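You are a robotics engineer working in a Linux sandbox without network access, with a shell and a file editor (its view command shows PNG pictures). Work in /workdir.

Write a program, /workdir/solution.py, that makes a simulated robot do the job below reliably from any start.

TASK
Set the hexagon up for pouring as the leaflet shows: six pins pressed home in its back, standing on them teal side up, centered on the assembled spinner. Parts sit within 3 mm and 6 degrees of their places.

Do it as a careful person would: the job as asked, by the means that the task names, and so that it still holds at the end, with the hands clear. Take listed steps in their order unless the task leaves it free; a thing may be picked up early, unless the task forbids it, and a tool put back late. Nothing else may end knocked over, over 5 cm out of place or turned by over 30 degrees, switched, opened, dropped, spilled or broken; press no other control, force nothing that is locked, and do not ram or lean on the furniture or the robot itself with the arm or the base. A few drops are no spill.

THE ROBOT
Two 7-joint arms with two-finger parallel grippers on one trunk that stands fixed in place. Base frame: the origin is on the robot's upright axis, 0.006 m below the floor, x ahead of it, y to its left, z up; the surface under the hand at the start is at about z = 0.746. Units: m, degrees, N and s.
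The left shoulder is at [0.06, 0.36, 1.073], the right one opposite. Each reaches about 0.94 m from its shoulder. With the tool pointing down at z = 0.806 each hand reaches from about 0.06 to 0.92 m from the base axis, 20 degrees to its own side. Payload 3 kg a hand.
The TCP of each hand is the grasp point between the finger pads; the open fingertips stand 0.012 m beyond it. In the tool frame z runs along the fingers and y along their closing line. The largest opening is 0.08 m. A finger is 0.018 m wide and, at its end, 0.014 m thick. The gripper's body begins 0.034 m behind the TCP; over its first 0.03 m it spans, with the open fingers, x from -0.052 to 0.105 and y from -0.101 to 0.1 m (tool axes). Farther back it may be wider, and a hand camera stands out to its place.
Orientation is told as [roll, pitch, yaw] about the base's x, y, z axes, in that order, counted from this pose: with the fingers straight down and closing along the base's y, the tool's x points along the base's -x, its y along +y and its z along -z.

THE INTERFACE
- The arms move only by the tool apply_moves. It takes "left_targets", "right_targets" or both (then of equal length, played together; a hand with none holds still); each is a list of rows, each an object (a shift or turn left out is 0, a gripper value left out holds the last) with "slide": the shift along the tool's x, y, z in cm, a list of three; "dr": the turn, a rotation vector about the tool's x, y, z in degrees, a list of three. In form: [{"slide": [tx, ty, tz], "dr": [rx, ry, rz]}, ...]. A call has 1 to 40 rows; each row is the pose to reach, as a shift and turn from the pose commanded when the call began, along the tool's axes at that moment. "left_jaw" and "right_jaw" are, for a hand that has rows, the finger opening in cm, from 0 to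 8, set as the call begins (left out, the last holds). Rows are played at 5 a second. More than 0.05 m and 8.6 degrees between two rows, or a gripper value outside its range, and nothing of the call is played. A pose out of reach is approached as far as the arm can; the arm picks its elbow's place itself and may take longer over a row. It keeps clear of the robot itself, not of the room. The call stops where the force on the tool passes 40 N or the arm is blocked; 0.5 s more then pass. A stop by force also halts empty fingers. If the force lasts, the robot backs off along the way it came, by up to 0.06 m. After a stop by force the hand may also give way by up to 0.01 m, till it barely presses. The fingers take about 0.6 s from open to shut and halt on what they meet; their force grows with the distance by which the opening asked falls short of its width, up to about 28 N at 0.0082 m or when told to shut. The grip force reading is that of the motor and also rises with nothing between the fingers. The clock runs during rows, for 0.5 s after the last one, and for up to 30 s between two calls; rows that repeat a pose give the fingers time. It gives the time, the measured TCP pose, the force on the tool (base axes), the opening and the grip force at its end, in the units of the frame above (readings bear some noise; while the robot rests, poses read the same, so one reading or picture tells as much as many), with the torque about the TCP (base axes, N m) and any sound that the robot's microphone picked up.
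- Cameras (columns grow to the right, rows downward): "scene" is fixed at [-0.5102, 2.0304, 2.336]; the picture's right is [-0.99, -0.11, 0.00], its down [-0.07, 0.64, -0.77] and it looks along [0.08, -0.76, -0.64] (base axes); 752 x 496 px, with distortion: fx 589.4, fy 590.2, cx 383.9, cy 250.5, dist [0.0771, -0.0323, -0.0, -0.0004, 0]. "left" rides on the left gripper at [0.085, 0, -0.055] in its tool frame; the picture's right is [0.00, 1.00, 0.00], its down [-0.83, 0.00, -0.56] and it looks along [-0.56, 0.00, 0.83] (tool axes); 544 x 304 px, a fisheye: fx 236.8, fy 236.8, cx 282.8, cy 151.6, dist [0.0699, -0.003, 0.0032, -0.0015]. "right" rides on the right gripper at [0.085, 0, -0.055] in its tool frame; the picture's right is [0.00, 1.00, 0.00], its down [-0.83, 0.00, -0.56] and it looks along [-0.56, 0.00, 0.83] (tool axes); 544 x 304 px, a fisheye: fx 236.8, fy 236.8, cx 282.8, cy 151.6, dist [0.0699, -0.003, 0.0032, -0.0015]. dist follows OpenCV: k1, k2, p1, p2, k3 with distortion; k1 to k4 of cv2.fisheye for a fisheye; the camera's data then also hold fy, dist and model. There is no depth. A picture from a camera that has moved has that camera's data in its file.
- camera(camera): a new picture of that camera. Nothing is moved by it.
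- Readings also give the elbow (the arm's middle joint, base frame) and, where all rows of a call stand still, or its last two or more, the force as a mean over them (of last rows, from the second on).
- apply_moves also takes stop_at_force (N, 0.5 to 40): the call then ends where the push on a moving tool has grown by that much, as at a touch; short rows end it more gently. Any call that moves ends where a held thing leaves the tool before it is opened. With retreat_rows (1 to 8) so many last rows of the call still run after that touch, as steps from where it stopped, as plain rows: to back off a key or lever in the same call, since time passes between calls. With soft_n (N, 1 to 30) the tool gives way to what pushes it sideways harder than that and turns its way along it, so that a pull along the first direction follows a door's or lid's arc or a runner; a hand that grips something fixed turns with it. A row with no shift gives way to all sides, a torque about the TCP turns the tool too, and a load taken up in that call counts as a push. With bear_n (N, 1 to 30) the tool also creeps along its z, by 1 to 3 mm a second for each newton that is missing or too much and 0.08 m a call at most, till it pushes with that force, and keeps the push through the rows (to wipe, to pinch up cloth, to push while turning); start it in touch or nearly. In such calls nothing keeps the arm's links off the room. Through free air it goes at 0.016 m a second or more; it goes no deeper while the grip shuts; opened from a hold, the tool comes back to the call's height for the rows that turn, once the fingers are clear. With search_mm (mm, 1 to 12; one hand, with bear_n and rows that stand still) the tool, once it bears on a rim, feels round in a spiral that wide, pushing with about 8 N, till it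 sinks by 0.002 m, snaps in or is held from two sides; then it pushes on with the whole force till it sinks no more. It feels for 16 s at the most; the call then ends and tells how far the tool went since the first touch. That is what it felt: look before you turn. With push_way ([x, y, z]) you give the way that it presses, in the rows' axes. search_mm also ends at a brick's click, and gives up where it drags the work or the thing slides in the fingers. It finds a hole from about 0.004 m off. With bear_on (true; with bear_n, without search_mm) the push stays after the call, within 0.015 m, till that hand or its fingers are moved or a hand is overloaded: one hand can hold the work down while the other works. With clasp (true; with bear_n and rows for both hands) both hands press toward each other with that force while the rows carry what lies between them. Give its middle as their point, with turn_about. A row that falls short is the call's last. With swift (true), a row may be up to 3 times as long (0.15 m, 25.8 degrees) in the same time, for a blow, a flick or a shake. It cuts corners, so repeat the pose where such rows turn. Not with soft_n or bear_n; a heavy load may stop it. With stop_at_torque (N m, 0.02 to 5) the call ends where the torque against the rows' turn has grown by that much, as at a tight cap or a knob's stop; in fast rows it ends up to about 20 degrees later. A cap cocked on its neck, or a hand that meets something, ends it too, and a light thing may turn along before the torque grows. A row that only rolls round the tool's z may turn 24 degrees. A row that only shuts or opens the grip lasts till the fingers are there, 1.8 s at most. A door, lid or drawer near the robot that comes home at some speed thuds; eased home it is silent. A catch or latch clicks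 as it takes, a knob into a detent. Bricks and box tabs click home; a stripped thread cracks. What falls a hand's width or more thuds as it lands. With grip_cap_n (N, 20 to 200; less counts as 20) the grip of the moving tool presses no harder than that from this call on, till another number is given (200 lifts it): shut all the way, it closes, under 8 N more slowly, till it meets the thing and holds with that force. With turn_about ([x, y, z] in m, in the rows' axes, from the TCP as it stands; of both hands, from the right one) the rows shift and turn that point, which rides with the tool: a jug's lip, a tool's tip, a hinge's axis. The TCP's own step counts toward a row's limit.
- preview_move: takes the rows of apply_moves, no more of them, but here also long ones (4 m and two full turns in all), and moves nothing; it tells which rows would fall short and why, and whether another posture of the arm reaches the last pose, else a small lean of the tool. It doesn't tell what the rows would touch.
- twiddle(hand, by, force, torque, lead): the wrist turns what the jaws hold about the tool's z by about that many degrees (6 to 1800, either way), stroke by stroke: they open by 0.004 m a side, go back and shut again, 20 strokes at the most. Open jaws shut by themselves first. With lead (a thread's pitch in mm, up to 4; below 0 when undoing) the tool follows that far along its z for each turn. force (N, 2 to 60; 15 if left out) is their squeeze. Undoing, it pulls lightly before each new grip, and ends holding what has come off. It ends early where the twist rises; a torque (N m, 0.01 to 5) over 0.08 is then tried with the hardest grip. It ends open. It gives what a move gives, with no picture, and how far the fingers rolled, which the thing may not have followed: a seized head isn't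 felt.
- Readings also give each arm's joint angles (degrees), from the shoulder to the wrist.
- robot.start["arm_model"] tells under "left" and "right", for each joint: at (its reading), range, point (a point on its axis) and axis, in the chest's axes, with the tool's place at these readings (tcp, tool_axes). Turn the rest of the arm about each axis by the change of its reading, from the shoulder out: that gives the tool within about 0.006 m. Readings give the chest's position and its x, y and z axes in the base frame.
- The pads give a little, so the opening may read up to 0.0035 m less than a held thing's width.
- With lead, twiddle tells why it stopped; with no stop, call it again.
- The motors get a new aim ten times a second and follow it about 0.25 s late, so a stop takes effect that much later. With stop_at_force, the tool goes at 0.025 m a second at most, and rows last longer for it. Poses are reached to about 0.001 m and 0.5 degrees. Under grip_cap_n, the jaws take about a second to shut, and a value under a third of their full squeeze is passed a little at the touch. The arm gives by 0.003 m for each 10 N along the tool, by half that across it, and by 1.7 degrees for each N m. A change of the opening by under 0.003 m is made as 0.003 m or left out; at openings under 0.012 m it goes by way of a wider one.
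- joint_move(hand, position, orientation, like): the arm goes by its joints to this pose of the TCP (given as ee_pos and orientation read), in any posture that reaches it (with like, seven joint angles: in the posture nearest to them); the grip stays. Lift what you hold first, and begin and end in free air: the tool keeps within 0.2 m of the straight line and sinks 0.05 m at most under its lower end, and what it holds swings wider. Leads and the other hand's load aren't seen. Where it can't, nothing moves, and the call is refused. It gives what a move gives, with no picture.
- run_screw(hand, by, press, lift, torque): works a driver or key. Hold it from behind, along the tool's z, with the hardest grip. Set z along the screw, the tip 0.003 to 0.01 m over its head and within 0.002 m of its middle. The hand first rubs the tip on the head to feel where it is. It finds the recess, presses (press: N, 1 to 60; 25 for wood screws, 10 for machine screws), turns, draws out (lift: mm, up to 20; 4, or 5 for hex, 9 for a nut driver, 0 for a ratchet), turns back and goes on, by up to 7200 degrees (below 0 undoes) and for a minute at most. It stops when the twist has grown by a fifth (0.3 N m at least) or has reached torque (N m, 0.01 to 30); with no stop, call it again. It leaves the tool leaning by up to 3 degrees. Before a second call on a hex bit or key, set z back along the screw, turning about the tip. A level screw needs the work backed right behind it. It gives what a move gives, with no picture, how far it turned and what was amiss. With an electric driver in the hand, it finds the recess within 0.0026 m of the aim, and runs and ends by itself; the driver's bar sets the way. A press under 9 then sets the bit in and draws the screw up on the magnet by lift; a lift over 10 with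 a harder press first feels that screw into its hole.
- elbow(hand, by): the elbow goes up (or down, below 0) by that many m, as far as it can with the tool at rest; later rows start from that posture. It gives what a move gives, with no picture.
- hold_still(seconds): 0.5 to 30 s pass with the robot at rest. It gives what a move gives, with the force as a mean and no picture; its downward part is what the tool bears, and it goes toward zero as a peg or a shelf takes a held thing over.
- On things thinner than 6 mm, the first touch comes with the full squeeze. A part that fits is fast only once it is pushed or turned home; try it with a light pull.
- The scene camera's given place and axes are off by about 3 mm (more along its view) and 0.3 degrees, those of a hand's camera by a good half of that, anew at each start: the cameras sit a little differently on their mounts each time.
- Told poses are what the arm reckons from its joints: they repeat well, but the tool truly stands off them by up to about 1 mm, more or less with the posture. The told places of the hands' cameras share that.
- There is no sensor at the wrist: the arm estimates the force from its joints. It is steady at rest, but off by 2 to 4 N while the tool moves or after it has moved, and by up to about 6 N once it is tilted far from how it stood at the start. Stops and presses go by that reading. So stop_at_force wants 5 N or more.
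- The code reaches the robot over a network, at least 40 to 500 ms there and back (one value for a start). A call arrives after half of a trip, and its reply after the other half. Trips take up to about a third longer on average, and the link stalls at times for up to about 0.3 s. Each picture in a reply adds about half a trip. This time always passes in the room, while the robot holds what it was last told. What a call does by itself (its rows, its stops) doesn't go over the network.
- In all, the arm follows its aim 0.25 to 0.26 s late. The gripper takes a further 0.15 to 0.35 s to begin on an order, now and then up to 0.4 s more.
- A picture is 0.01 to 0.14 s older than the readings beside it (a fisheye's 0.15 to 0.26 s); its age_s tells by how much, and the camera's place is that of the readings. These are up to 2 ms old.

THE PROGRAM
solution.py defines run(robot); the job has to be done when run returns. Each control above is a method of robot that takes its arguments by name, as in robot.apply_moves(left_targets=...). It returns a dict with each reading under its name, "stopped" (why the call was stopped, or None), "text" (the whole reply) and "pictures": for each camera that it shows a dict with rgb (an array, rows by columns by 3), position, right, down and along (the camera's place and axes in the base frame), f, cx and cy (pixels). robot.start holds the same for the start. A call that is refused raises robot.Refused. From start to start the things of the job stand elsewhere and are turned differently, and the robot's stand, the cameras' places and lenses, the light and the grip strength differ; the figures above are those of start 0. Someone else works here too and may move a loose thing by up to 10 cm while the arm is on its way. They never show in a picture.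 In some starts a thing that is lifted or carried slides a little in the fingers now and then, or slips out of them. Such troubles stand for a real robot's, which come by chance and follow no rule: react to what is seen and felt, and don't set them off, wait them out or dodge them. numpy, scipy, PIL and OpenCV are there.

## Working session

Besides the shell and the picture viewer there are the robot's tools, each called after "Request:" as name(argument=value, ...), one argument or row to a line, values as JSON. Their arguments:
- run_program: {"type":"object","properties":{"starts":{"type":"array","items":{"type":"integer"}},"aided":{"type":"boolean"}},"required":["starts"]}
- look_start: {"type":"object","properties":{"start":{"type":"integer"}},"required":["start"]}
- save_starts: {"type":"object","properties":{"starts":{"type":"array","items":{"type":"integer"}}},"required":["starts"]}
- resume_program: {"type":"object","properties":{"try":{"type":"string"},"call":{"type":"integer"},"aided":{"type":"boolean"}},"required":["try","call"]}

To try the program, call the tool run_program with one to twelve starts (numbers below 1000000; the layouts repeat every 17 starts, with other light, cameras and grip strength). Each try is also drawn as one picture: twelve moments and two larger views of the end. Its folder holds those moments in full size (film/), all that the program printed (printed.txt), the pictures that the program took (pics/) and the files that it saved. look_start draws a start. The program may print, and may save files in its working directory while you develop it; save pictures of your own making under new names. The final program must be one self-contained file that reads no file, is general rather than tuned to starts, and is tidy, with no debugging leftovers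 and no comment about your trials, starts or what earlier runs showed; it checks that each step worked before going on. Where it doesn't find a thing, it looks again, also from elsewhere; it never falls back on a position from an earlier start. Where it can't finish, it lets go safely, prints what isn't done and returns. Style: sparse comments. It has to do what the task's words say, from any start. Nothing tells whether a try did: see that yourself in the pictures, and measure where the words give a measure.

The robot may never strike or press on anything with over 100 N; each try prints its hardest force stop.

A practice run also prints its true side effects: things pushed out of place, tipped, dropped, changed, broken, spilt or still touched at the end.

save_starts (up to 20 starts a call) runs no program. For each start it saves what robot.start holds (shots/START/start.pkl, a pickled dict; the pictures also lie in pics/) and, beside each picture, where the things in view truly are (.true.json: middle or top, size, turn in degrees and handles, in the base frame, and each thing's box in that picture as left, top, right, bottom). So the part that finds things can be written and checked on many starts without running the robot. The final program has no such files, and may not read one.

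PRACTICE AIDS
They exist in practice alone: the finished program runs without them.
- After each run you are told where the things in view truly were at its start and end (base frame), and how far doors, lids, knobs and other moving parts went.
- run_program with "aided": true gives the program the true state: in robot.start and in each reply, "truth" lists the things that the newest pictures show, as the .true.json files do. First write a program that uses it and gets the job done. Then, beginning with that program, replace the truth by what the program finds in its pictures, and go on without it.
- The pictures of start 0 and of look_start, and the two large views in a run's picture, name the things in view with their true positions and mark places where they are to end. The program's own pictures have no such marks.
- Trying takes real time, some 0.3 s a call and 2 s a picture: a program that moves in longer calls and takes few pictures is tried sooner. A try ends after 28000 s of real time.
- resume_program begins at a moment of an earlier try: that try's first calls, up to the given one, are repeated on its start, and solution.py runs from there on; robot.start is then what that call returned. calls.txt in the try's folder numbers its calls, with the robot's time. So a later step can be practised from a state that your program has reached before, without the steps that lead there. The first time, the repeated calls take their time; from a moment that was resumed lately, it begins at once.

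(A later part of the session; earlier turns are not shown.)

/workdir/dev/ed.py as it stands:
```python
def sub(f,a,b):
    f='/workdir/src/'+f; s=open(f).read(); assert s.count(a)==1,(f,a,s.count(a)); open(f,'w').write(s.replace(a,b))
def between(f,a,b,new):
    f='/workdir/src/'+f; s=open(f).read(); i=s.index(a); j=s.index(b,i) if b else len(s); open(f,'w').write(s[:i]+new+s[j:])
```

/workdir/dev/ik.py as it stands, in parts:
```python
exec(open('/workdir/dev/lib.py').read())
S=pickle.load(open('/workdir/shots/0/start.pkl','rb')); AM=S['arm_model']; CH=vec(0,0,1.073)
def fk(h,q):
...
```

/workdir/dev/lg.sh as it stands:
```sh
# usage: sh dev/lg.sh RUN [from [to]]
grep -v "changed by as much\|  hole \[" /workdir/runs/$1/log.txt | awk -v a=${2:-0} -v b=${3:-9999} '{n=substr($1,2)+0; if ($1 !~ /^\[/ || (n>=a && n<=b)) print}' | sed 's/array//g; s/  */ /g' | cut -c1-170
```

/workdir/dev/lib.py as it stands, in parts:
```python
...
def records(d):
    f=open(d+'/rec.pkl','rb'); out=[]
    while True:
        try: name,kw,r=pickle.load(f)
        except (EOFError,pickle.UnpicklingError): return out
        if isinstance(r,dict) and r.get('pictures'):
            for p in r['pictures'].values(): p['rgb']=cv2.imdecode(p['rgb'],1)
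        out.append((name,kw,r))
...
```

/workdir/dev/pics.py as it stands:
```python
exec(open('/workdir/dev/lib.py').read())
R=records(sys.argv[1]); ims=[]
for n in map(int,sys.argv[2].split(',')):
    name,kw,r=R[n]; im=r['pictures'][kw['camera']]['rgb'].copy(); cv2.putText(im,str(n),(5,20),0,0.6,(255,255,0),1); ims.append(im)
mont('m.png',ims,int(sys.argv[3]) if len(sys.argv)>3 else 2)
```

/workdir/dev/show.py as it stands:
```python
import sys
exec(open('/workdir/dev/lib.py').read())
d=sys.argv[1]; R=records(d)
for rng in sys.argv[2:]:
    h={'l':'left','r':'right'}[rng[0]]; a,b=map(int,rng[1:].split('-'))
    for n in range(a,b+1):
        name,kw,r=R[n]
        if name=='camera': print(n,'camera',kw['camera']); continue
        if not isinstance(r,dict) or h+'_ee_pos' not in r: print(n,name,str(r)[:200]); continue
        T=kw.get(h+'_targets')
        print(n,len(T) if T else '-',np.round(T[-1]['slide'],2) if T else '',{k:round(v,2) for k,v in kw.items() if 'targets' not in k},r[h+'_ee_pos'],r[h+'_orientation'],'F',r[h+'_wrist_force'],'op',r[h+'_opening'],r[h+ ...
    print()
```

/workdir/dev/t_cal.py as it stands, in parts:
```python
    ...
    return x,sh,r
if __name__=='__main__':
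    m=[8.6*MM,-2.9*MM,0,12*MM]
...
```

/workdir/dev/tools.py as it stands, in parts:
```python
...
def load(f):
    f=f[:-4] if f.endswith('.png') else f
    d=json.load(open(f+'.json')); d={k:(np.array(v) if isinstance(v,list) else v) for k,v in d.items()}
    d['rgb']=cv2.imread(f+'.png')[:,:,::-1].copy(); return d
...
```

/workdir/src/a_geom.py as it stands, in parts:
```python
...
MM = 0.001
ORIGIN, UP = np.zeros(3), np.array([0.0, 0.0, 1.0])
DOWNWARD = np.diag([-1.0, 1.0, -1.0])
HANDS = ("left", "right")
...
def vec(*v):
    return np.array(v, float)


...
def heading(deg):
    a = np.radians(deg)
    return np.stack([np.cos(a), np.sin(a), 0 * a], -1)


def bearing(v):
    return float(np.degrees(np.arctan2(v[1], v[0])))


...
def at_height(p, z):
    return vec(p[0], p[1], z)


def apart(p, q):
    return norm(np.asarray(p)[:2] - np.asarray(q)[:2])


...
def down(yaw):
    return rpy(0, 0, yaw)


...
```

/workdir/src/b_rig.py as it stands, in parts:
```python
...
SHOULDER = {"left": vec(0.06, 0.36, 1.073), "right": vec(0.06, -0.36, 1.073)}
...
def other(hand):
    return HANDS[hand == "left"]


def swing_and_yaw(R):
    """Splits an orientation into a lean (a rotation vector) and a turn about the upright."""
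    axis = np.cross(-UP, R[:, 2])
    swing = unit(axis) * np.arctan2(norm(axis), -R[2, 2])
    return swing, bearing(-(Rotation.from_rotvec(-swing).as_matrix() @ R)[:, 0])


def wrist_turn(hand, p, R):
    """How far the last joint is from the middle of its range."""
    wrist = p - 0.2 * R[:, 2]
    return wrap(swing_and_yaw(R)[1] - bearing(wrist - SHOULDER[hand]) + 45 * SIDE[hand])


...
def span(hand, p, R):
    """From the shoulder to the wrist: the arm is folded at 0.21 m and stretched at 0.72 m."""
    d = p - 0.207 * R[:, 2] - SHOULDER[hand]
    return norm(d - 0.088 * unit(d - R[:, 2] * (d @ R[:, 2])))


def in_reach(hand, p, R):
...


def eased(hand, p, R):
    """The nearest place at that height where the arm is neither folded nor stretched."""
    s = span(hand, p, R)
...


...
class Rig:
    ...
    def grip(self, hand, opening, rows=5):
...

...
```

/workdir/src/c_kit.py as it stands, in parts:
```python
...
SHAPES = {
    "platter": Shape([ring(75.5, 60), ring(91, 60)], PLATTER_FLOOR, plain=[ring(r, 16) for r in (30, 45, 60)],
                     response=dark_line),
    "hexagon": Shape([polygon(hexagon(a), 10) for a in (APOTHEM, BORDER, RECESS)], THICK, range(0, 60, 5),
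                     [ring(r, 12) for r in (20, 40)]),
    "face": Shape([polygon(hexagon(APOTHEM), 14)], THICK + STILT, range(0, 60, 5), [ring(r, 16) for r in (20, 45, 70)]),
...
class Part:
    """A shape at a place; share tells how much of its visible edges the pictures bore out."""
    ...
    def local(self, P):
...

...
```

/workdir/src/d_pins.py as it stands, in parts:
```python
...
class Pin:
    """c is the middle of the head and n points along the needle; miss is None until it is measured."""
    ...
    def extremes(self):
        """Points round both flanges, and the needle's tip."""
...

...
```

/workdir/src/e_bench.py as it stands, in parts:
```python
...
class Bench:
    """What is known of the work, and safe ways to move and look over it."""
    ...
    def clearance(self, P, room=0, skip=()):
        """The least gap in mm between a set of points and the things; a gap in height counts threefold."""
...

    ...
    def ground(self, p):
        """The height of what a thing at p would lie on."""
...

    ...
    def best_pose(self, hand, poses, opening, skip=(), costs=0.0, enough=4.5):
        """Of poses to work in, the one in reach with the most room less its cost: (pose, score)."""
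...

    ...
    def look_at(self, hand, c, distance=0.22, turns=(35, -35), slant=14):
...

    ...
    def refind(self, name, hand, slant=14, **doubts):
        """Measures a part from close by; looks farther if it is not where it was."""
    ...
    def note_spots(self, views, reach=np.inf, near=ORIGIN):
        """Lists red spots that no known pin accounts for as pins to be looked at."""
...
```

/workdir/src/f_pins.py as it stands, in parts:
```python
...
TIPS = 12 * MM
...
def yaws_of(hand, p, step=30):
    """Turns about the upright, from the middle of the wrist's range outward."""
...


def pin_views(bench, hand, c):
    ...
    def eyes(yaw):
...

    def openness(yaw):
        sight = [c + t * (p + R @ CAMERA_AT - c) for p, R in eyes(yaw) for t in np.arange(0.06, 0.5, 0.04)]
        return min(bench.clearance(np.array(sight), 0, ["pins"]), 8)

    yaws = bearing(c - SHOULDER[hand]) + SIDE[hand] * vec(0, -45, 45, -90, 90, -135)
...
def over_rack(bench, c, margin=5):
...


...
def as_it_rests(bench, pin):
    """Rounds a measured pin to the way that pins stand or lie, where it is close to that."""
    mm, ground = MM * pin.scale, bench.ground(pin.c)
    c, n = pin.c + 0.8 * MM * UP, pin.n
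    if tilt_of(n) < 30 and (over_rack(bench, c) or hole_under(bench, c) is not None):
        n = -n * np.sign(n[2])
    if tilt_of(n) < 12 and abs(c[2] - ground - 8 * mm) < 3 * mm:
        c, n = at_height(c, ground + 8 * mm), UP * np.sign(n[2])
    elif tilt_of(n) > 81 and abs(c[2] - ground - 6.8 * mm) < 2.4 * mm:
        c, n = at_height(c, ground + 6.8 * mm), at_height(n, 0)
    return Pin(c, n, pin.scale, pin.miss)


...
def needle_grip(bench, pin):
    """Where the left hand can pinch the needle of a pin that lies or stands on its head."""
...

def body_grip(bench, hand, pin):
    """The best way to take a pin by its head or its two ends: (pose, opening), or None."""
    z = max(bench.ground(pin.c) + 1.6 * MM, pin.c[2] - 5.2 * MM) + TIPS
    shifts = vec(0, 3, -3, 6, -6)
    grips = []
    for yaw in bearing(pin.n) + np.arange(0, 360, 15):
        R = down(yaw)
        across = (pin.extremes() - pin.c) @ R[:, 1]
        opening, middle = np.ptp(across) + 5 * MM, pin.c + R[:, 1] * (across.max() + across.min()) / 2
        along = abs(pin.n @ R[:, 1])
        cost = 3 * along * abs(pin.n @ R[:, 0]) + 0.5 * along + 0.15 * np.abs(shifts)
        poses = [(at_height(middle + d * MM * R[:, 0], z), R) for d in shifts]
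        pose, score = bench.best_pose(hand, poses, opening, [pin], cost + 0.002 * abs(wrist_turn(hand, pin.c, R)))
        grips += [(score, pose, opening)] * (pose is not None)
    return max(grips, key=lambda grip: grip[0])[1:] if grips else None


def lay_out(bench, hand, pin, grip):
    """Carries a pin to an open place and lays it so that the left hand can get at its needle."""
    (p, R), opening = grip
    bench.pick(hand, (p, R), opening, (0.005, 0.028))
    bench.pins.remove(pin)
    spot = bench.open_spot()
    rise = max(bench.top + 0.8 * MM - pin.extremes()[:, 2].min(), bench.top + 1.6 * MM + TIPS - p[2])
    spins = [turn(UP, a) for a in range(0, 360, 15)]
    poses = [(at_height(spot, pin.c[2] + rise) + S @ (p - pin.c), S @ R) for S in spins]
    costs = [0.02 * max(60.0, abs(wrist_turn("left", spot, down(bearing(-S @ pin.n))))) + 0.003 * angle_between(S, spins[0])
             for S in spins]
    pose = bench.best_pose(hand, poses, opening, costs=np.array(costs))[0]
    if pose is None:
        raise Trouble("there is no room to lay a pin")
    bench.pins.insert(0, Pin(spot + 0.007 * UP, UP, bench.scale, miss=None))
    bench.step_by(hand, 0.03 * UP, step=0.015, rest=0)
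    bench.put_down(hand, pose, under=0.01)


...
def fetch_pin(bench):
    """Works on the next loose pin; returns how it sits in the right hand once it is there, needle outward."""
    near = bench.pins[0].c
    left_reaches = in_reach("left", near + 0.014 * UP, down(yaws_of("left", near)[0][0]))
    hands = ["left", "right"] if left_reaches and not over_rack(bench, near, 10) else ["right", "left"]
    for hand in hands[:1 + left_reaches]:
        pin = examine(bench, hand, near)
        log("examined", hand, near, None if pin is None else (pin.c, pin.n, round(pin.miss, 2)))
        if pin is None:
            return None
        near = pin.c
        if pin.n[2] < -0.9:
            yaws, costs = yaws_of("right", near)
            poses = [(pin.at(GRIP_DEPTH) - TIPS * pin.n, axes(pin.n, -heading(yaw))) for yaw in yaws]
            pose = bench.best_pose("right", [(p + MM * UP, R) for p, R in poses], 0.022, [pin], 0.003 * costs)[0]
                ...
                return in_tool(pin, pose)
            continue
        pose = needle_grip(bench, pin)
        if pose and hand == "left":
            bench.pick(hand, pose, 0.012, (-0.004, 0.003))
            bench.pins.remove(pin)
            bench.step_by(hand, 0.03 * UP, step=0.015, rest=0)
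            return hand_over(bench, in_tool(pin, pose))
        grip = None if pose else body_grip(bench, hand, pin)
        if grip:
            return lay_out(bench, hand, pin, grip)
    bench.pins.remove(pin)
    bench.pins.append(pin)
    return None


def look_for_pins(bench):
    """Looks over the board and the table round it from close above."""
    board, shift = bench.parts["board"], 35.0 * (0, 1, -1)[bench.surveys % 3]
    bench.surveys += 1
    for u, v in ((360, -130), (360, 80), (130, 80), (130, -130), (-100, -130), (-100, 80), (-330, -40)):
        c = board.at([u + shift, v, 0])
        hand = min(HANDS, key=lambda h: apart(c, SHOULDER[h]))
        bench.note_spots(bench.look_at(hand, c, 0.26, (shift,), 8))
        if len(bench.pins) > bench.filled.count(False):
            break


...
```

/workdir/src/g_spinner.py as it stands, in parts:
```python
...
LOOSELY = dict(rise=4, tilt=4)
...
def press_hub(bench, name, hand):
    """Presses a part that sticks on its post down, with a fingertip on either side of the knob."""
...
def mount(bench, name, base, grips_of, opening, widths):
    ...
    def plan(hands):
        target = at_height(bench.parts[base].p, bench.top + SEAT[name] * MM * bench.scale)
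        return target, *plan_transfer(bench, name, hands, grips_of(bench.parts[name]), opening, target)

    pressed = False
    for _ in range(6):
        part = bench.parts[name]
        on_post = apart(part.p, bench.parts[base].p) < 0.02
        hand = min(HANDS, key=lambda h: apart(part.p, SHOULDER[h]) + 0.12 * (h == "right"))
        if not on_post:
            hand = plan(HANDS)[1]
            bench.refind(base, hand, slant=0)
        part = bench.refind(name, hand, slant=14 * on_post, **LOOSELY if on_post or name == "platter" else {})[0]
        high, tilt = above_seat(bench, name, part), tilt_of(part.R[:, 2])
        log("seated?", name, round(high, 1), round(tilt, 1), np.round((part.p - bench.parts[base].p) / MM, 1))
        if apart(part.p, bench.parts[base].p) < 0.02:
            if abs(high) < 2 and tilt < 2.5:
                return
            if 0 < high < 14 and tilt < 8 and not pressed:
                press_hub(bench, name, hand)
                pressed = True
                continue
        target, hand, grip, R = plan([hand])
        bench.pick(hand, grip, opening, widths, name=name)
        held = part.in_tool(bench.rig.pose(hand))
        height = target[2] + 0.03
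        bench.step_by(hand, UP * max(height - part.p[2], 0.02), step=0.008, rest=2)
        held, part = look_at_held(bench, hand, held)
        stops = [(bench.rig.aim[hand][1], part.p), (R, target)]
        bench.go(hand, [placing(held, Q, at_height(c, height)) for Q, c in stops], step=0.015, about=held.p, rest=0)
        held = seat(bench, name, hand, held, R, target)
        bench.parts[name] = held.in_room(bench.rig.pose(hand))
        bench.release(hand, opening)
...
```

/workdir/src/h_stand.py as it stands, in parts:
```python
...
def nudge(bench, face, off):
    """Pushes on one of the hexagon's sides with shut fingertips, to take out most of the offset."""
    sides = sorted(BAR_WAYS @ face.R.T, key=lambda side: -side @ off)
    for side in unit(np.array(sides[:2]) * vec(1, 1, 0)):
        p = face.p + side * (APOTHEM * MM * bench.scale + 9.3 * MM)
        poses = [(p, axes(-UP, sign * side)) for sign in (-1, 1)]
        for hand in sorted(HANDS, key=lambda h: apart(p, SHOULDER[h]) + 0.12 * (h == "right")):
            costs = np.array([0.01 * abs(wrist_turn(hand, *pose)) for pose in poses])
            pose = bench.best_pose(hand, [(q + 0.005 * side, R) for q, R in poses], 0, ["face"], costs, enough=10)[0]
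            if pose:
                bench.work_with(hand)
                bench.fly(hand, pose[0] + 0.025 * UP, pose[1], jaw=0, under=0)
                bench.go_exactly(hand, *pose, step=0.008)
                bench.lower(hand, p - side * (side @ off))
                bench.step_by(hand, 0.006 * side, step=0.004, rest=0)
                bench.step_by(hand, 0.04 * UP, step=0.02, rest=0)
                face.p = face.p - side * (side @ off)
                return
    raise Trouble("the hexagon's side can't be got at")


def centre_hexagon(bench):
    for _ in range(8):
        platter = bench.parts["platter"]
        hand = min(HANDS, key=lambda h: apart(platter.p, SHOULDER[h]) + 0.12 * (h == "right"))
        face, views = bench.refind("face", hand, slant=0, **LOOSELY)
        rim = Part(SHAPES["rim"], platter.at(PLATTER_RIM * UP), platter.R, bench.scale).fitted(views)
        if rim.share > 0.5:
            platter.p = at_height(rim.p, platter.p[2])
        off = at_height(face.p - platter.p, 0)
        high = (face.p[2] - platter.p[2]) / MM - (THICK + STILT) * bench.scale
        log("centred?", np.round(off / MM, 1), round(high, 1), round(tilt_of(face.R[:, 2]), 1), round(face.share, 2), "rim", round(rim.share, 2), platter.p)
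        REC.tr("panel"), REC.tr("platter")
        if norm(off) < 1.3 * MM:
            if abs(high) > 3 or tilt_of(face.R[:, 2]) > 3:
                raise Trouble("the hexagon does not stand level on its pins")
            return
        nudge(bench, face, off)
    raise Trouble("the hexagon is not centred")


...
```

```bash
cd /workdir && sh dev/lg.sh 028_start41 | grep -v "hover\|short\|push\|handover"; python3 - <<'E'
exec(open('/workdir/dev/lib.py').read())
for d in ('runs/028_start41','runs/019_start0'):
    R=records(d)
    for n,(name,kw,r) in enumerate(R):
        if isinstance(r,dict) and 'left the tool' in (r.get('stopped') or ''):
            h='left' if 'left hand' in r['stopped'] else 'right'
            os.system(f'python3 dev/show.py {d} {h[0]}{n-3}-{n+1} | cut -c1-200')
E
```

```text
[27 54s] CHECKPOINT survey
[31 68s] refind hexagon [ 0.5 -0.7 0. ] 0.0 0.99
[33 71s] last look hexagon [-0. -0.1 0.9] 1.0
[36 77s] gripped right 0.0179
[45 93s] refind hexagon [-0.2 0.2 0. ] 0.0 0.99
[50 104s] examined left [ 0.4382 -0.2213 0.7543] (([ 0.4362, -0.2232, 0.7522]), ([ 0.9728, -0.2317, 0. ]), 0.01)
[55 114s] gripped left 0.0129
[65 130s] examined left [ 0.5053 -0.0341 0.7523] (([ 0.5054, -0.0334, 0.7554]), ([0.844 , 0.5361, 0.0137]), 0.01)
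[70 141s] gripped left 0.0
[81 163s] gripped right 0.0119
[109 217s] examined left [ 0.5208 -0.2479 0.7543] (([ 0.5195, -0.2508, 0.7512]), ([ 0.2114, 0.6184, -0.7569]), 0.04)
[114 227s] gripped left 0.0116
[116 230s] stopped: stopped in row 5 (left hand): the held thing left the tool; the commanded pose is now the measured one
[116 230s] TROUBLE the left hand was stopped: stopped in row 5 (left hand): the held thing left the tool; the commanded pose is now the measured one
[120 240s] CHECKPOINT trouble7
[124 247s] refind hexagon [ 1.4 1.1 -0.5] 0.0 0.99
[129 258s] examined left [ 0.5053 -0.0341 0.7523] None
[134 268s] examined right [ 0.47 -0.3079 0.7543] (([ 0.4788, -0.3 , 0.7653]), ([-0., -0., -1.]), 0.02)
[139 278s] gripped right 0.0126
[158 304s] examined right [ 0.5968 -0.365 0.7543] (([ 0.5948, -0.3681, 0.7521]), ([ 0.6068, -0.7949, 0. ]), 0.07)
[163 316s] gripped right 0.0129
[175 348s] examined left [ 0.5053 -0.0341 0.7523] (([ 0.5069, -0.0342, 0.755 ]), ([0.8097, 0.5859, 0.034 ]), 0.01)
[180 359s] gripped left 0.0002
[191 380s] gripped right 0.0126
[216 427s] examined left [0.4657 0.1978 0.7543] (([0.4632, 0.2025, 0.7523]), ([-0.4391, -0.8984, 0. ]), 0.02)
[221 438s] gripped left 0.0129
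[231 458s] examined left [ 0.5053 -0.0341 0.7523] (([ 0.5043, -0.0337, 0.7523]), ([-0.8993, 0.4373, 0. ]), 0.01)
[236 466s] gripped left 0.0002
[247 488s] gripped right 0.0126
[272 535s] examined left [0.6931 0.1939 0.7543] None
[276 541s] examined left [ 0.4404 -0.1729 0.7551] (([ 0.4403, -0.1728, 0.7554]), ([-0.5552, -0.8317, -0.0018]), 0.02)
[281 553s] gripped left 0.0116
[291 575s] examined left [ 0.5053 -0.0341 0.7523] (([ 0.5081, -0.0269, 0.7553]), ([0.6015, 0.7972, 0.0521]), 0.01)
[296 586s] gripped left 0.0
[307 606s] gripped right 0.0124
[313 623s] stopped: stopped in row 5 (right hand): the held thing left the tool; the commanded pose is now the measured one
[313 623s] TROUBLE the right hand was stopped: stopped in row 5 (right hand): the held thing left the tool; the commanded pose is now the measured one
[316 630s] CHECKPOINT trouble6
[320 637s] refind hexagon [-0.6 0.3 -0.7] 0.0 0.98
[325 648s] examined left [ 0.5148 -0.2115 0.7543] (([ 0.517 , -0.2101, 0.7522]), ([0.3929, 0.9196, 0. ]), 0.02)
[330 658s] gripped left 0.0003
[340 678s] gripped right 0.0126
[366 728s] examined left [ 0.5526 -0.0931 0.7543] (([ 0.5526, -0.0933, 0.7522]), ([-0.3002, -0.9539, 0. ]), 0.01)
[371 738s] gripped left 0.0129
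[381 759s] examined left [ 0.5053 -0.0341 0.7523] (([ 0.505 , -0.0333, 0.7523]), ([-0.8257, 0.5642, 0. ]), 0.02)
[386 767s] gripped left 0.0002
[398 790s] gripped right 0.0126
[421 832s] refind hexagon [ 0.5 0.3 -1.1] 0.1 0.96
[421 832s] CHECKPOINT set_pins
[427 848s] refind foot [0.2 0.2 0.5] 0.0 1.0
[431 856s] refind disc [ 1.1 -0.6 -0.1] 0.0 1.0
[431 856s] seated? disc -23.4 0.0 [-176.8 32. 18.3]
[433 859s] last look disc [ 0.1 -0.2 0.7] 0.89
[437 865s] gripped left 0.0272
[438 867s] stopped: stopped in row 8 (left hand): the held thing left the tool; the commanded pose is now the measured one
[438 867s] TROUBLE the left hand was stopped: stopped in row 8 (left hand): the held thing left the tool; the commanded pose is now the measured one
[441 874s] CHECKPOINT trouble5
[445 882s] refind foot [-0.1 0. 0.1] 0.0 0.98
[449 891s] refind disc [-0.6 -0.3 -0.1] 0.0 1.0
[449 891s] seated? disc -23.4 0.0 [-177.4 31.6 18.1]
[451 893s] last look disc [ 0.3 -0.1 0.7] 0.95
[454 899s] gripped left 0.0272
[456 902s] in hand [0.3 0.1 1.1] 0.4 0.88 0.0272
[460 908s] in hand [-0.1 0.1 0.7] 0.3 0.88 0.0272
[464 912s] in hand [-0.1 -0.2 -0.9] 0.3 0.79 0.0272
[464 912s] entered? [0. 0. 0.] [-0.1 -0.2 8.8] 0.3
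[472 926s] refind disc [-0.1 -0. -1.6] 0.9 0.99
[472 926s] seated? disc -0.3 0.9 [-0.4 -0.1 41.2]
[472 926s] CHECKPOINT mount_disc
[476 935s] refind disc [-0.2 0.3 0.1] 0.9 1.0
[481 946s] refind platter [-0.1 -0.2 0.6] 0.3 1.0
[481 946s] seated? platter -33.5 0.3 [-24.1 307.2 -28.3]
[483 949s] last look platter [ 1.5 -0.2 0.1] 1.0
[487 956s] gripped left 0.0026
[489 959s] in hand [0.2 2.4 6.6] 5.6 0.99 0.0024
[493 967s] in hand [-0.5 -0.2 0.7] 0.5 1.0 0.0024
[497 971s] in hand [ 0.2 -0.2 4.4] 2.2 1.0 0.0022
[497 971s] entered? [0. 0. 0.] [ 0.4 -0.3 14.6] 2.2
[500 974s] in hand [-0.3 0.7 -2.6] 1.2 1.0 0.0022
[502 976s] in hand [ 0.2 -0.1 -0.5] 0.2 1.0 0.0022
[505 978s] in hand [-0.1 -0.1 0. ] 0.2 1.0 0.0022
[505 978s] entered? [1.2 0. 0. ] [1.7 0.1 8.6] 0.2
[513 992s] refind platter [ 0.3 0.5 -0.2] 0.2 1.0
[513 992s] seated? platter -0.3 0.2 [1.6 0. 4.9]
[513 992s] CHECKPOINT mount_platter
[517 1001s] refind platter [-0.2 0.2 0.1] 0.2 1.0
[522 1014s] refind hexagon [ 0. -0.2 -0.2] 0.1 0.97
[524 1016s] last look hexagon [-0.1 0.3 1.1] 0.96
[527 1022s] gripped right 0.0124
[532 1040s] in hand [-0.2 -0.9 0.1] 55.2 0.91 0.0124
[532 1040s] hanging [ 0.1 -1.1 0.1] [ 0.012 -1. -0.006] [-0.003 -0.006 1. ]
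[532 1040s] TRUTH panel [0.54, -0.001, 0.936] -71.0 55 [0.827, 1.045]
[532 1040s] [ 0.5401 -0.0011 0.9353]
[536 1048s] gripped left 0.0121
[548 1078s] face in hand [-1.6 0.5 -3.8] [-0.001 -0.012 1. ] 1.0 0.86
[548 1078s] TRUTH panel [0.54, -0.001, 0.935] -119.0 180 [0.926, 0.943]
[548 1078s] [ 0.5396 -0.0006 0.9309]
[563 1108s] refind face [ 0.7 -1.5 1. ] 0.9 0.76
[563 1108s] hunt face 0.82 0.87 [0.6186 0.035 0.8321] 0.0
[563 1108s] centred? [ 0.7 -0.9 0. ] 0.8 1.0 0.75 rim 0.63 [0.6184 0.0359 0.7989]
[563 1108s] TRUTH panel [0.619, 0.035, 0.825] -110.0 180 [0.817, 0.834]
[563 1108s] TRUTH platter [0.619, 0.036, 0.802] -82.0 0 [0.796, 0.808]
[563 1108s] CHECKPOINT stand_hexagon
[567 1117s] END
113 6 [0.  0.  1.6] {'stop_at_force': 8} [0.519, -0.2516, 0.7589] [0.2, 0.0, -108.9] F [1.0, 0.2, 1.1] op 0.0192 0.2  
114 5 [0. 0. 0.] {'left_jaw': 0.0} [0.5191, -0.2516, 0.7589] [0.2, 0.0, -108.9] F [1.1, 0.2, 1.0] op 0.0116 37.9  
115 4 [ 0.  0. -3.] {} [0.5193, -0.251, 0.789] [-0.2, -0.1, -108.9] F [1.3, 0.4, -1.3] op 0.0116 38.1  
116 9 [20.05 -8.35  0.25] {} [0.5137, -0.1616, 0.8152] [0.0, -0.2, -109.0] F [1.6, 0.0, -0.8] op 0.0 28.1 stopped in row 5 (left hand): the held thing left the tool; the commanded pose is now the  
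117 2 [0. 0. 0.] {} [0.5138, -0.1615, 0.8152] [0.0, -0.1, -109.0] F [1.3, -0.6, 0.7] op 0.0 27.4  

310 -  {} [0.5054, -0.0384, 0.8561] [0.1, -46.5, 90.0] F [-0.3, 1.0, -2.0] op 0.0124 38.0  
311 -  {} [0.5055, -0.0389, 0.8561] [0.1, -46.5, 89.9] F [-0.6, 1.0, -1.3] op 0.0124 37.9  
435 2 [ 0.17 -0.01  0.18] {} [0.4407, 0.068, 0.8026] [0.0, -0.1, -80.2] F [0.2, 0.3, 0.7] op 0.0456 0.2  
436 6 [-0.   0.   1.6] {'stop_at_force': 8} [0.4413, 0.0685, 0.7864] [0.0, -0.1, -80.2] F [0.3, 1.7, 1.2] op 0.0456 0.1  
437 5 [0. 0. 0.] {'left_jaw': 0.0} [0.4413, 0.0686, 0.7865] [0.1, -0.1, -80.2] F [0.1, 1.8, 1.3] op 0.0272 38.1  
438 10 [-0.    0.   -5.34] {} [0.4402, 0.0687, 0.8374] [0.1, -0.1, -80.2] F [-0.1, 1.4, -3.3] op 0.0 27.6 stopped in row 8 (left hand): the held thing left the tool; the commanded pose is now the  
439 2 [0. 0. 0.] {} [0.4402, 0.0687, 0.8374] [0.1, -0.1, -80.2] F [-0.2, 1.4, -3.4] op 0.0 27.8  

98 5 [0. 0. 0.] {'left_jaw': 0.0} [0.4851, 0.3136, 0.782] [24.7, -0.2, -90.1] F [0.6, -1.8, 0.2] op 0.0039 27.7  
99 13 [-0.    3.12 -6.7 ] {} [0.4855, 0.3136, 0.8561] [24.9, -0.1, -90.1] F [0.8, 0.2, -3.4] op 0.0039 28.6  
100 camera left
101 25 [-29.52  -3.09  -1.56] {} [0.4842, 0.2864, 0.8585] [15.4, 0.0, -89.9] F [0.0, 0.6, -1.6] op 0.0 21.6 stopped in row 7 (left hand): the held thing left the tool; the commanded pose is now the  Traceback (most recent call last):
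  File "/workdir/dev/show.py", line 11, in <module>
    print(n,len(T) if T else '-',np.round(T[-1]['slide'],2) if T else '',{k:round(v,2) for k,v in kw.items() if 'targets' not in k},r[h+'_ee_pos'],r[h+'_orientation'],'F',r[h+'_wrist_force'],'op',r[h+'_opening'],r[h+'_gripper_force'],(r['stopped'] or '')[:90], 'SNAP'*('snap' in r['text']))
                                                                            ~~~~~^^^^^
TypeError: type str doesn't define __round__ method
Traceback (most recent call last):
  File "/workdir/dev/show.py", line 7, in <module>
    name,kw,r=R[n]
              ~^^^
IndexError: list index out of range
```

```bash
cd /workdir && grep -h "gripped" runs/0*/log.txt | awk '$5>0.014 && $5<0.0245 {print $4,$5}' | sort | uniq -c | tr '\n' ';'; echo; grep -H "out of reach\|TROUBLE\|limit at" runs/028_start3[4]/log.txt runs/028_start4[02]/log.txt | cut -c1-250; sh dev/lg.sh 028_start42 0 284 | grep -v "hover\|short\|handover"; python3 dev/pics.py runs/028_start38 35,37,70,72 2
```

```text
      1 left 0.0171;      1 left 0.0173;      1 left 0.0175;      3 left 0.0176;      1 left 0.0177;      1 left 0.0178;      2 left 0.018;      1 left 0.0183;      1 left 0.0191;      1 left 0.0222;      1 left 0.0229;      1 left 0.023;      1 left 0.0232;      1 left 0.0239;      1 right 0.0145;      1 right 0.0148;      2 right 0.0159;      1 right 0.0166;      2 right 0.0179;      1 right 0.0184;      1 right 0.0186;      2 right 0.0189;      1 right 0.0192;      1 right 0.023;      1 right 0.0231;      2 right 0.0234;      2 right 0.024;
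runs/028_start40/log.txt:[411 856s]    stopped: stopped in row 7 (right hand): the force on the tool passed its limit at 40 N (the readings are from after the stop); the commanded pose is now the me
runs/028_start42/log.txt:[506 1118s] TROUBLE not all six pins are home
[27 59s] CHECKPOINT survey
[31 74s] refind hexagon [-0.2 0.5 -0.1] 0.0 0.99
[33 77s] last look hexagon [-0.2 0.6 0.9] 1.0
[37 85s] gripped right 0.0159
[46 104s] refind hexagon [ 0.3 -0.7 0.1] 0.0 0.99
[50 109s] examined right [ 0.44 -0.3331 0.7471] (([ 0.4388, -0.3333, 0.7473]), ([-0.1428, 0.9878, 0.0614]), 0.03)
[55 119s] gripped right 0.0234
[67 145s] examined left [0.6129 0.0044 0.7451] (([0.613 , 0.0054, 0.745 ]), ([-0.141, 0.99 , 0. ]), 0.01)
[72 155s] gripped left 0.0003
[84 179s] gripped right 0.012
[100 212s] push 7.5 -1.2 [-7. -0.1 16. ] 1
[108 224s] examined right [ 0.3682 -0.4084 0.7471] (([ 0.3643, -0.4097, 0.7448]), ([0.6579, 0.7531, 0. ]), 0.01)
[113 234s] gripped right 0.0234
[127 264s] examined left [0.6129 0.0044 0.7451] (([0.6092, 0.0038, 0.7483]), ([0.6783, 0.734 , 0.0326]), 0.02)
[132 276s] gripped left 0.0
[143 299s] gripped right 0.0122
[158 330s] push 6.0 0.0 [-7.1 -2. 16.4] 1
[166 342s] examined right [ 0.4241 -0.4844 0.7471] (([ 0.4224, -0.4869, 0.7448]), ([-0.8517, 0.524 , 0. ]), 0.02)
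[171 352s] gripped right 0.0125
[184 383s] examined left [0.6129 0.0044 0.7451] (([0.6119, 0.0063, 0.745 ]), ([-0.8405, 0.5419, 0. ]), 0.02)
[189 392s] gripped left 0.0
[200 414s] gripped right 0.0122
[214 445s] push 4.5 -0.1 [-4.2 -1.3 14.1] 1
[222 457s] examined right [ 0.6055 -0.3514 0.7471] None
[228 471s] examined left [ 0.477 -0.2917 0.7471] (([ 0.482 , -0.2983, 0.7339]), ([ 0.5125, -0.5513, -0.6584]), 0.09)
[233 484s] examined right [ 0.482 -0.2983 0.7339] (([ 0.4772, -0.2886, 0.7449]), ([-0.9513, -0.3082, 0. ]), 0.03)
[238 495s] examined left [0.6314 0.0805 0.7471] None
[242 500s] examined left [ 0.5007 -0.006 0.7471] None
[246 508s] examined left [ 0.4297 -0.0149 0.7471] (([ 0.429 , -0.0135, 0.745 ]), ([-0.0361, -0.9993, 0. ]), 0.03)
[251 519s] gripped left 0.0125
[261 542s] examined left [0.6129 0.0044 0.7451] (([0.6124, 0.0048, 0.745 ]), ([-0.9632, 0.2686, 0. ]), 0.02)
[266 551s] gripped left 0.0003
[278 576s] gripped right 0.0117
 File "solution.py", line 1884, in run
 try: _run(REC)
 ~~~~^^^^^
 File "solution.py", line 1814, in run
 todo[0](bench)
 ~~~~~~~^^^^^^^
 File "solution.py", line 1469, in set_pins
 held = fetch_pin(bench)
 File "solution.py", line 1256, in fetch_pin
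 pin = examine(bench, hand, near)
 File "solution.py", line 1128, in examine
 views = pin_views(bench, hand, near)
 File "solution.py", line 1100, in pin_views
 return [bench.look_from(hand, *pose, jaw=0.05) for pose in eyes(max(yaws, key=openness))]
 ~~~~~~~~~~~~~~~^^^^^^^^^^^^^^^^^^^^^^^
 File "solution.py", line 961, in look_from
 self.fly(hand, p, R, jaw, under=0, rest=2)
 ~~~~~~~~^^^^^^^^^^^^^^^^^^^^^^^^^^^^^^^^^^
 File "solution.py", line 852, in fly
 self.go(hand, [rise] * bool(z > p0[2]) + [over] + [(p, R)] * bool(z > p[2]), jaw, rest=rest)
 ~~~~~~~^^^^^^^^^^^^^^^^^^^^^^^^^^^^^^^^^^^^^^^^^^^^^^^^^^^^^^^^^^^^^^^^^^^^^^^^^^^^^^^^^^^^^
 File "solution.py", line 830, in go
 self.follow(hand, path + path[-1:] * rest, jaw)
 ~~~~~~~~~~~^^^^^^^^^^^^^^^^^^^^^^^^^^^^^^^^^^^^
 File "solution.py", line 822, in follow
 stopped = self.rig.play({hand: path}, {hand: jaw})
 File "solution.py", line 338, in play
 self.reply = self.robot.apply_moves(**call, **options)
 ~~~~~~~~~~~~~~~~~~~~~~^^^^^^^^^^^^^^^^^^^
 File "solution.py", line 1840, in call
 if s.n>LIMIT: raise RuntimeError('call limit')
 ^^^^^^^^^^^^^^^^^^^^^^^^^^^^^^^^
RuntimeError: call limit
```

View /workdir/m.png

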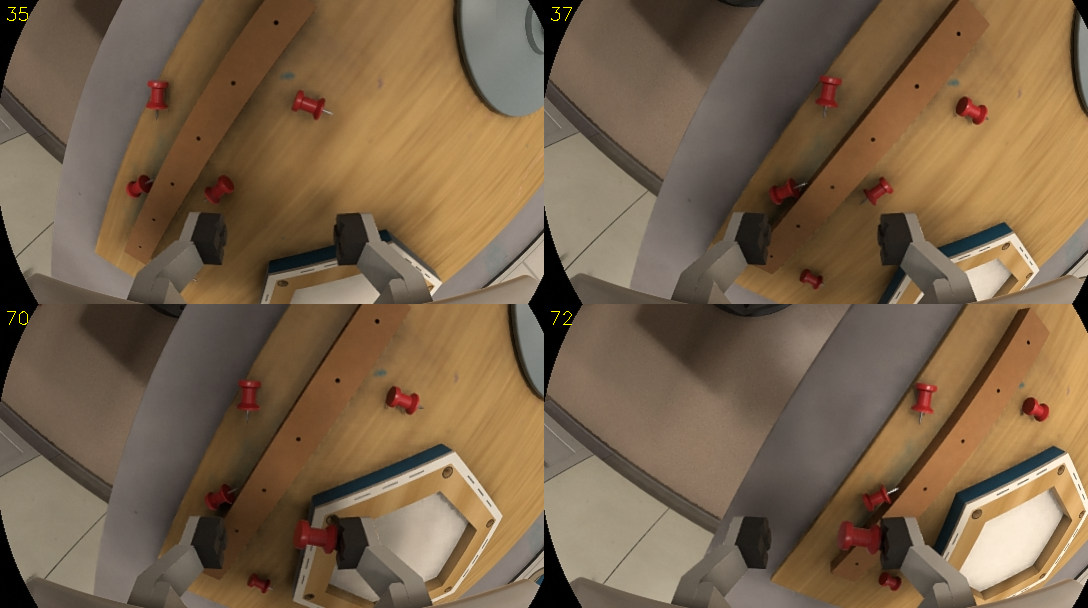

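```bash
cd /workdir && sed -i 's/round(v,2) for k,v in kw.items() if/round(v,2) for k,v in kw.items() if isinstance(v,(int,float)) and/' dev/show.py && sed -i 's/grep -v "changed by as much/grep -v "^ \\|changed by as much/' dev/lg.sh && python3 - <<'E'
exec(open('dev/ed.py').read())
between('f_pins.py','def body_grip(','def lay_out(','''def body_grip(bench, hand, pin):
    """The best way to take a pin by its head: (pose, opening), or None.

    The needle would stick in a pad, so a grip on the head's two ends stays beside it.
    """
    z = max(bench.ground(pin.c) + 1.6 * MM, pin.c[2] - 5.2 * MM) + TIPS
    grips = []
    for spin in range(0, 360, 15):
        R = down(bearing(pin.n) + spin)
        along = abs(pin.n @ R[:, 1])
        if along > 0.55 and spin % 180 != 90:
            continue
        shifts = vec(11.8, -11.8) if along > 0.55 else vec(0, 3, -3, 6, -6)
        opening = np.ptp(pin.extremes()[:-1] @ R[:, 1]) + 5 * MM
        costs = 3 * along * abs(pin.n @ R[:, 0]) + 0.18 * np.abs(shifts) + 0.002 * abs(wrist_turn(hand, pin.c, R))
        poses = [(at_height(pin.c + d * MM * R[:, 0], z), R) for d in shifts]
        pose, score = bench.best_pose(hand, poses, opening, [pin], costs)
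        grips += [(score, pose, opening)] * (pose is not None)
    return max(grips, key=lambda grip: grip[0])[1:] if grips else None


''')
sub('f_pins.py','opening, (0.005, 0.028))','opening, (0.005, 0.022))')
sub('f_pins.py','''        return min(bench.clearance(np.array(sight), 0, ["pins"]), 8)
''','''        strain = max(apart(p, eased(hand, p, R)) for p, R in eyes(yaw))
        return min(bench.clearance(np.array(sight), 0, ["pins"]), 8) - 300 * strain
''')
sub('f_pins.py','abs(c[2] - ground - 6.8 * mm) < 2.4 * mm','abs(c[2] - ground - 6.8 * mm) < 4.5 * mm')
sub('f_pins.py','''    left_reaches = in_reach("left", near + 0.014 * UP, down(yaws_of("left", near)[0][0]))
    hands = ["left", "right"] if left_reaches and not over_rack(bench, near, 10) else ["right", "left"]
    for hand in hands[:1 + left_reaches]:
''','''    hands = HANDS[::-1] if over_rack(bench, near, 10) else HANDS
    hands = [hand for hand in hands if span(hand, near, DOWNWARD) < 0.68] or [nearer_hand(near)]
    for hand in hands:
''')
sub('f_pins.py','grip = None if pose else body_grip(bench, hand, pin)','grip = None if pose and hand != hands[-1] else body_grip(bench, hand, pin)')
sub('f_pins.py','''        hand = min(HANDS, key=lambda h: apart(c, SHOULDER[h]))
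        bench.note_spots(bench.look_at(hand, c, 0.26, (shift,), 8))
        if len(bench.pins) > bench.filled.count(False):
            break
''','''        bench.note_spots(bench.look_at(nearer_hand(c), c, 0.26, (shift,), 8))
''')
sub('b_rig.py','''def swing_and_yaw(''','''def nearer_hand(p):
    return HANDS[int(p[1] < -0.08)]


def swing_and_yaw(''')
sub('g_spinner.py','hand = min(HANDS, key=lambda h: apart(part.p, SHOULDER[h]) + 0.12 * (h == "right"))','hand = nearer_hand(part.p)')
sub('h_stand.py','''        hand = min(HANDS, key=lambda h: apart(platter.p, SHOULDER[h]) + 0.12 * (h == "right"))
        face, views = bench.refind("face", hand, slant=0, **LOOSELY)''','''        face, views = bench.refind("face", nearer_hand(bench.parts["face"].p), slant=0, **LOOSELY)''')
sub('h_stand.py','for hand in sorted(HANDS, key=lambda h: apart(p, SHOULDER[h]) + 0.12 * (h == "right")):','for hand in (nearer_hand(p), other(nearer_hand(p))):')
sub('g_spinner.py','''        if apart(part.p, bench.parts[base].p) < 0.02:
            if abs(high) < 2 and tilt < 2.5:
                return
            if 0 < high < 14 and tilt < 8 and not pressed:
                press_hub(bench, name, hand)
                pressed = True
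                continue
''','''        if abs(high) < 2 and tilt < 2.5:
            for under in (bench.parts[base], bench.parts["foot"]):
                under.p = at_height(part.p, under.p[2])
            return
        if apart(part.p, bench.parts[base].p) < 0.02 and 0 < high < 14 and tilt < 8 and not pressed:
            press_hub(bench, name, hand)
            pressed = True
            continue
''')
E
cat > dev/w7.py <<'E'
exec(open('/workdir/dev/lib.py').read())
import re
S=pickle.load(open('dev/scenes.pkl','rb')); print(type(S),len(S)); k=list(S)[0] if isinstance(S,dict) else 0; print(k,str(S[k])[:1500])
E
python3 dev/w7.py; cat dev/lay.py | head -30; grep -l "scenes.pkl" dev/*.py
```

```text
<class 'dict'> 17
runs/009_start0 {'k': np.float64(0.998427126868056), 'top': np.float64(0.7542479162247411), 'T': {'platter': (array([0.599, 0.313, 0.773]), array([[ 1.,  0.,  0.],
       [-0.,  1.,  0.],
       [-0., -0.,  1.]])), 'hexagon': (array([ 0.55 , -0.219,  0.769]), array([[ 0.868, -0.497, -0.   ],
       [ 0.497,  0.868,  0.   ],
       [ 0.   , -0.   ,  1.   ]])), 'disc': (array([0.417, 0.054, 0.777]), array([[ 1.   ,  0.001,  0.   ],
       [-0.001,  1.   , -0.   ],
       [-0.   ,  0.   ,  1.   ]])), 'foot': (array([0.564, 0.016, 0.761]), array([[ 1.   , -0.001, -0.   ],
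       [ 0.001,  1.   , -0.   ],
       [ 0.   ,  0.   ,  1.   ]])), 'board': (array([0.525, 0.021, 0.752]), array([[-0.123,  0.992, -0.   ],
       [-0.992, -0.123, -0.   ],
       [-0.   , -0.   ,  1.   ]]))}, 'pins': [array([ 0.337, -0.095,  0.753]), array([ 0.328, -0.141,  0.753]), array([ 0.376, -0.2  ,  0.769]), array([ 0.341, -0.234,  0.761]), array([ 0.383, -0.323,  0.761]), array([ 0.414, -0.373,  0.761])]}
exec(open('/workdir/dev/lib.py').read())
for s in range(17):
    T={}
    for f in glob.glob(f'/workdir/shots/{s}/**/*.true.json',recursive=True):
        J=json.load(open(f)); J=J if isinstance(J,list) else J.get('things',J)
        for t in J:
            if 'centre' in t: T[t['name'].split()[-1]]=t
    print(s,' '.join('%s %s'%(k,np.round(T[k]['centre'][:2],2)) for k in('board','foot','disc','platter','panel','leaflet') if k in T),T['board'].get('yaw'))
dev/u4.py
dev/u5.py
dev/u6.py
dev/u8.py
dev/w7.py
```

```bash
cd /workdir && cat > dev/w7.py <<'E'
exec(open('/workdir/dev/lib.py').read())
S=pickle.load(open('dev/scenes.pkl','rb'))
class Fake:
    start=pickle.load(open('/workdir/shots/0/start.pkl','rb'))
def mk(s):
    b=Bench(Fake); b.top,b.scale=s['top'],s['k']; b.parts={n:Part(SHAPES[n],p,R,s['k']) for n,(p,R) in s['T'].items()}; return b
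if __name__=='__main__':
  rng=np.random.default_rng(0)
  for d,s in S.items():
    b=mk(s); out=[]
    for c in s['pins']:
        if c[2]>b.top+0.011: out.append('rack'); continue
        ok=n=0
        for a in range(0,360,20):
            nn=heading(a); cc=c-0.004*nn; pin=Pin(at_height(cc,b.ground(cc+0.002*UP)+0.0068),nn,b.scale); b.pins=[pin]
            E=pin.extremes(); E=pin.c+(E-pin.c)*0.9; E[:,2]=np.maximum(E[:,2],pin.c[2]-0.003)
            if b.clearance(E,0,['pins'])<0: continue
            hands=[h for h in HANDS if span(h,pin.c,DOWNWARD)<0.68]
            n+=1; ok+=any(body_grip(b,h,pin) for h in hands) or ('left' in hands and needle_grip(b,pin) is not None)
        out.append('%d/%d'%(ok,n)+(str(np.round(b.parts['board'].local(c))) if ok<n else ''))
    print(d,*out,flush=True)
E
time python3 dev/w7.py
```

```text
runs/009_start0 4/6[ 138. -172.    1.] 11/12[ 185. -176.    1.] rack 18/18 12/12 18/18
runs/010_start18 11/12[ 161. -175.   -1.] 18/18 18/18 18/18 18/18 18/18
runs/010_start20 18/18 18/18 16/18[ 241. -147.    6.] rack 18/18 18/18
runs/010_start26 18/18 18/18 15/16[ 227. -177.    5.] 16/18[294. -96.   7.] 18/18 18/18
runs/010_start27 18/18 18/18 11/12[ 226. -175.   -1.] 18/18 18/18 18/18
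runs/010_start29 12/12 18/18 18/18 18/18 rack 12/12
runs/010_start31 18/18 9/9 rack 18/18 1/1 18/18
runs/010_start32 18/18 18/18 5/7[ 261. -142.    7.] 18/18 8/9[ 341. -142.    7.] 18/18
runs/010_start33 18/18 18/18 18/18 18/18 rack 18/18
runs/014_start19 18/18 rack rack rack 18/18 14/14
runs/014_start21 18/18 18/18 18/18 18/18 0/0 18/18
runs/014_start22 18/18 rack rack 18/18 12/12 18/18
runs/014_start23 18/18 18/18 18/18 rack rack 18/18
runs/014_start24 18/18 18/18 18/18 18/18 rack 18/18
runs/014_start25 18/18 18/18 16/18[237. -95.   8.] 0/0 18/18 18/18
runs/014_start28 18/18 rack 17/18[ 217. -147.    7.] 18/18 17/18[321. -95.   7.] 18/18
runs/014_start30 18/18 18/18 18/18 18/18 rack 18/18
real	0m16.856s
user	0m16.891s
sys	0m0.073s
```

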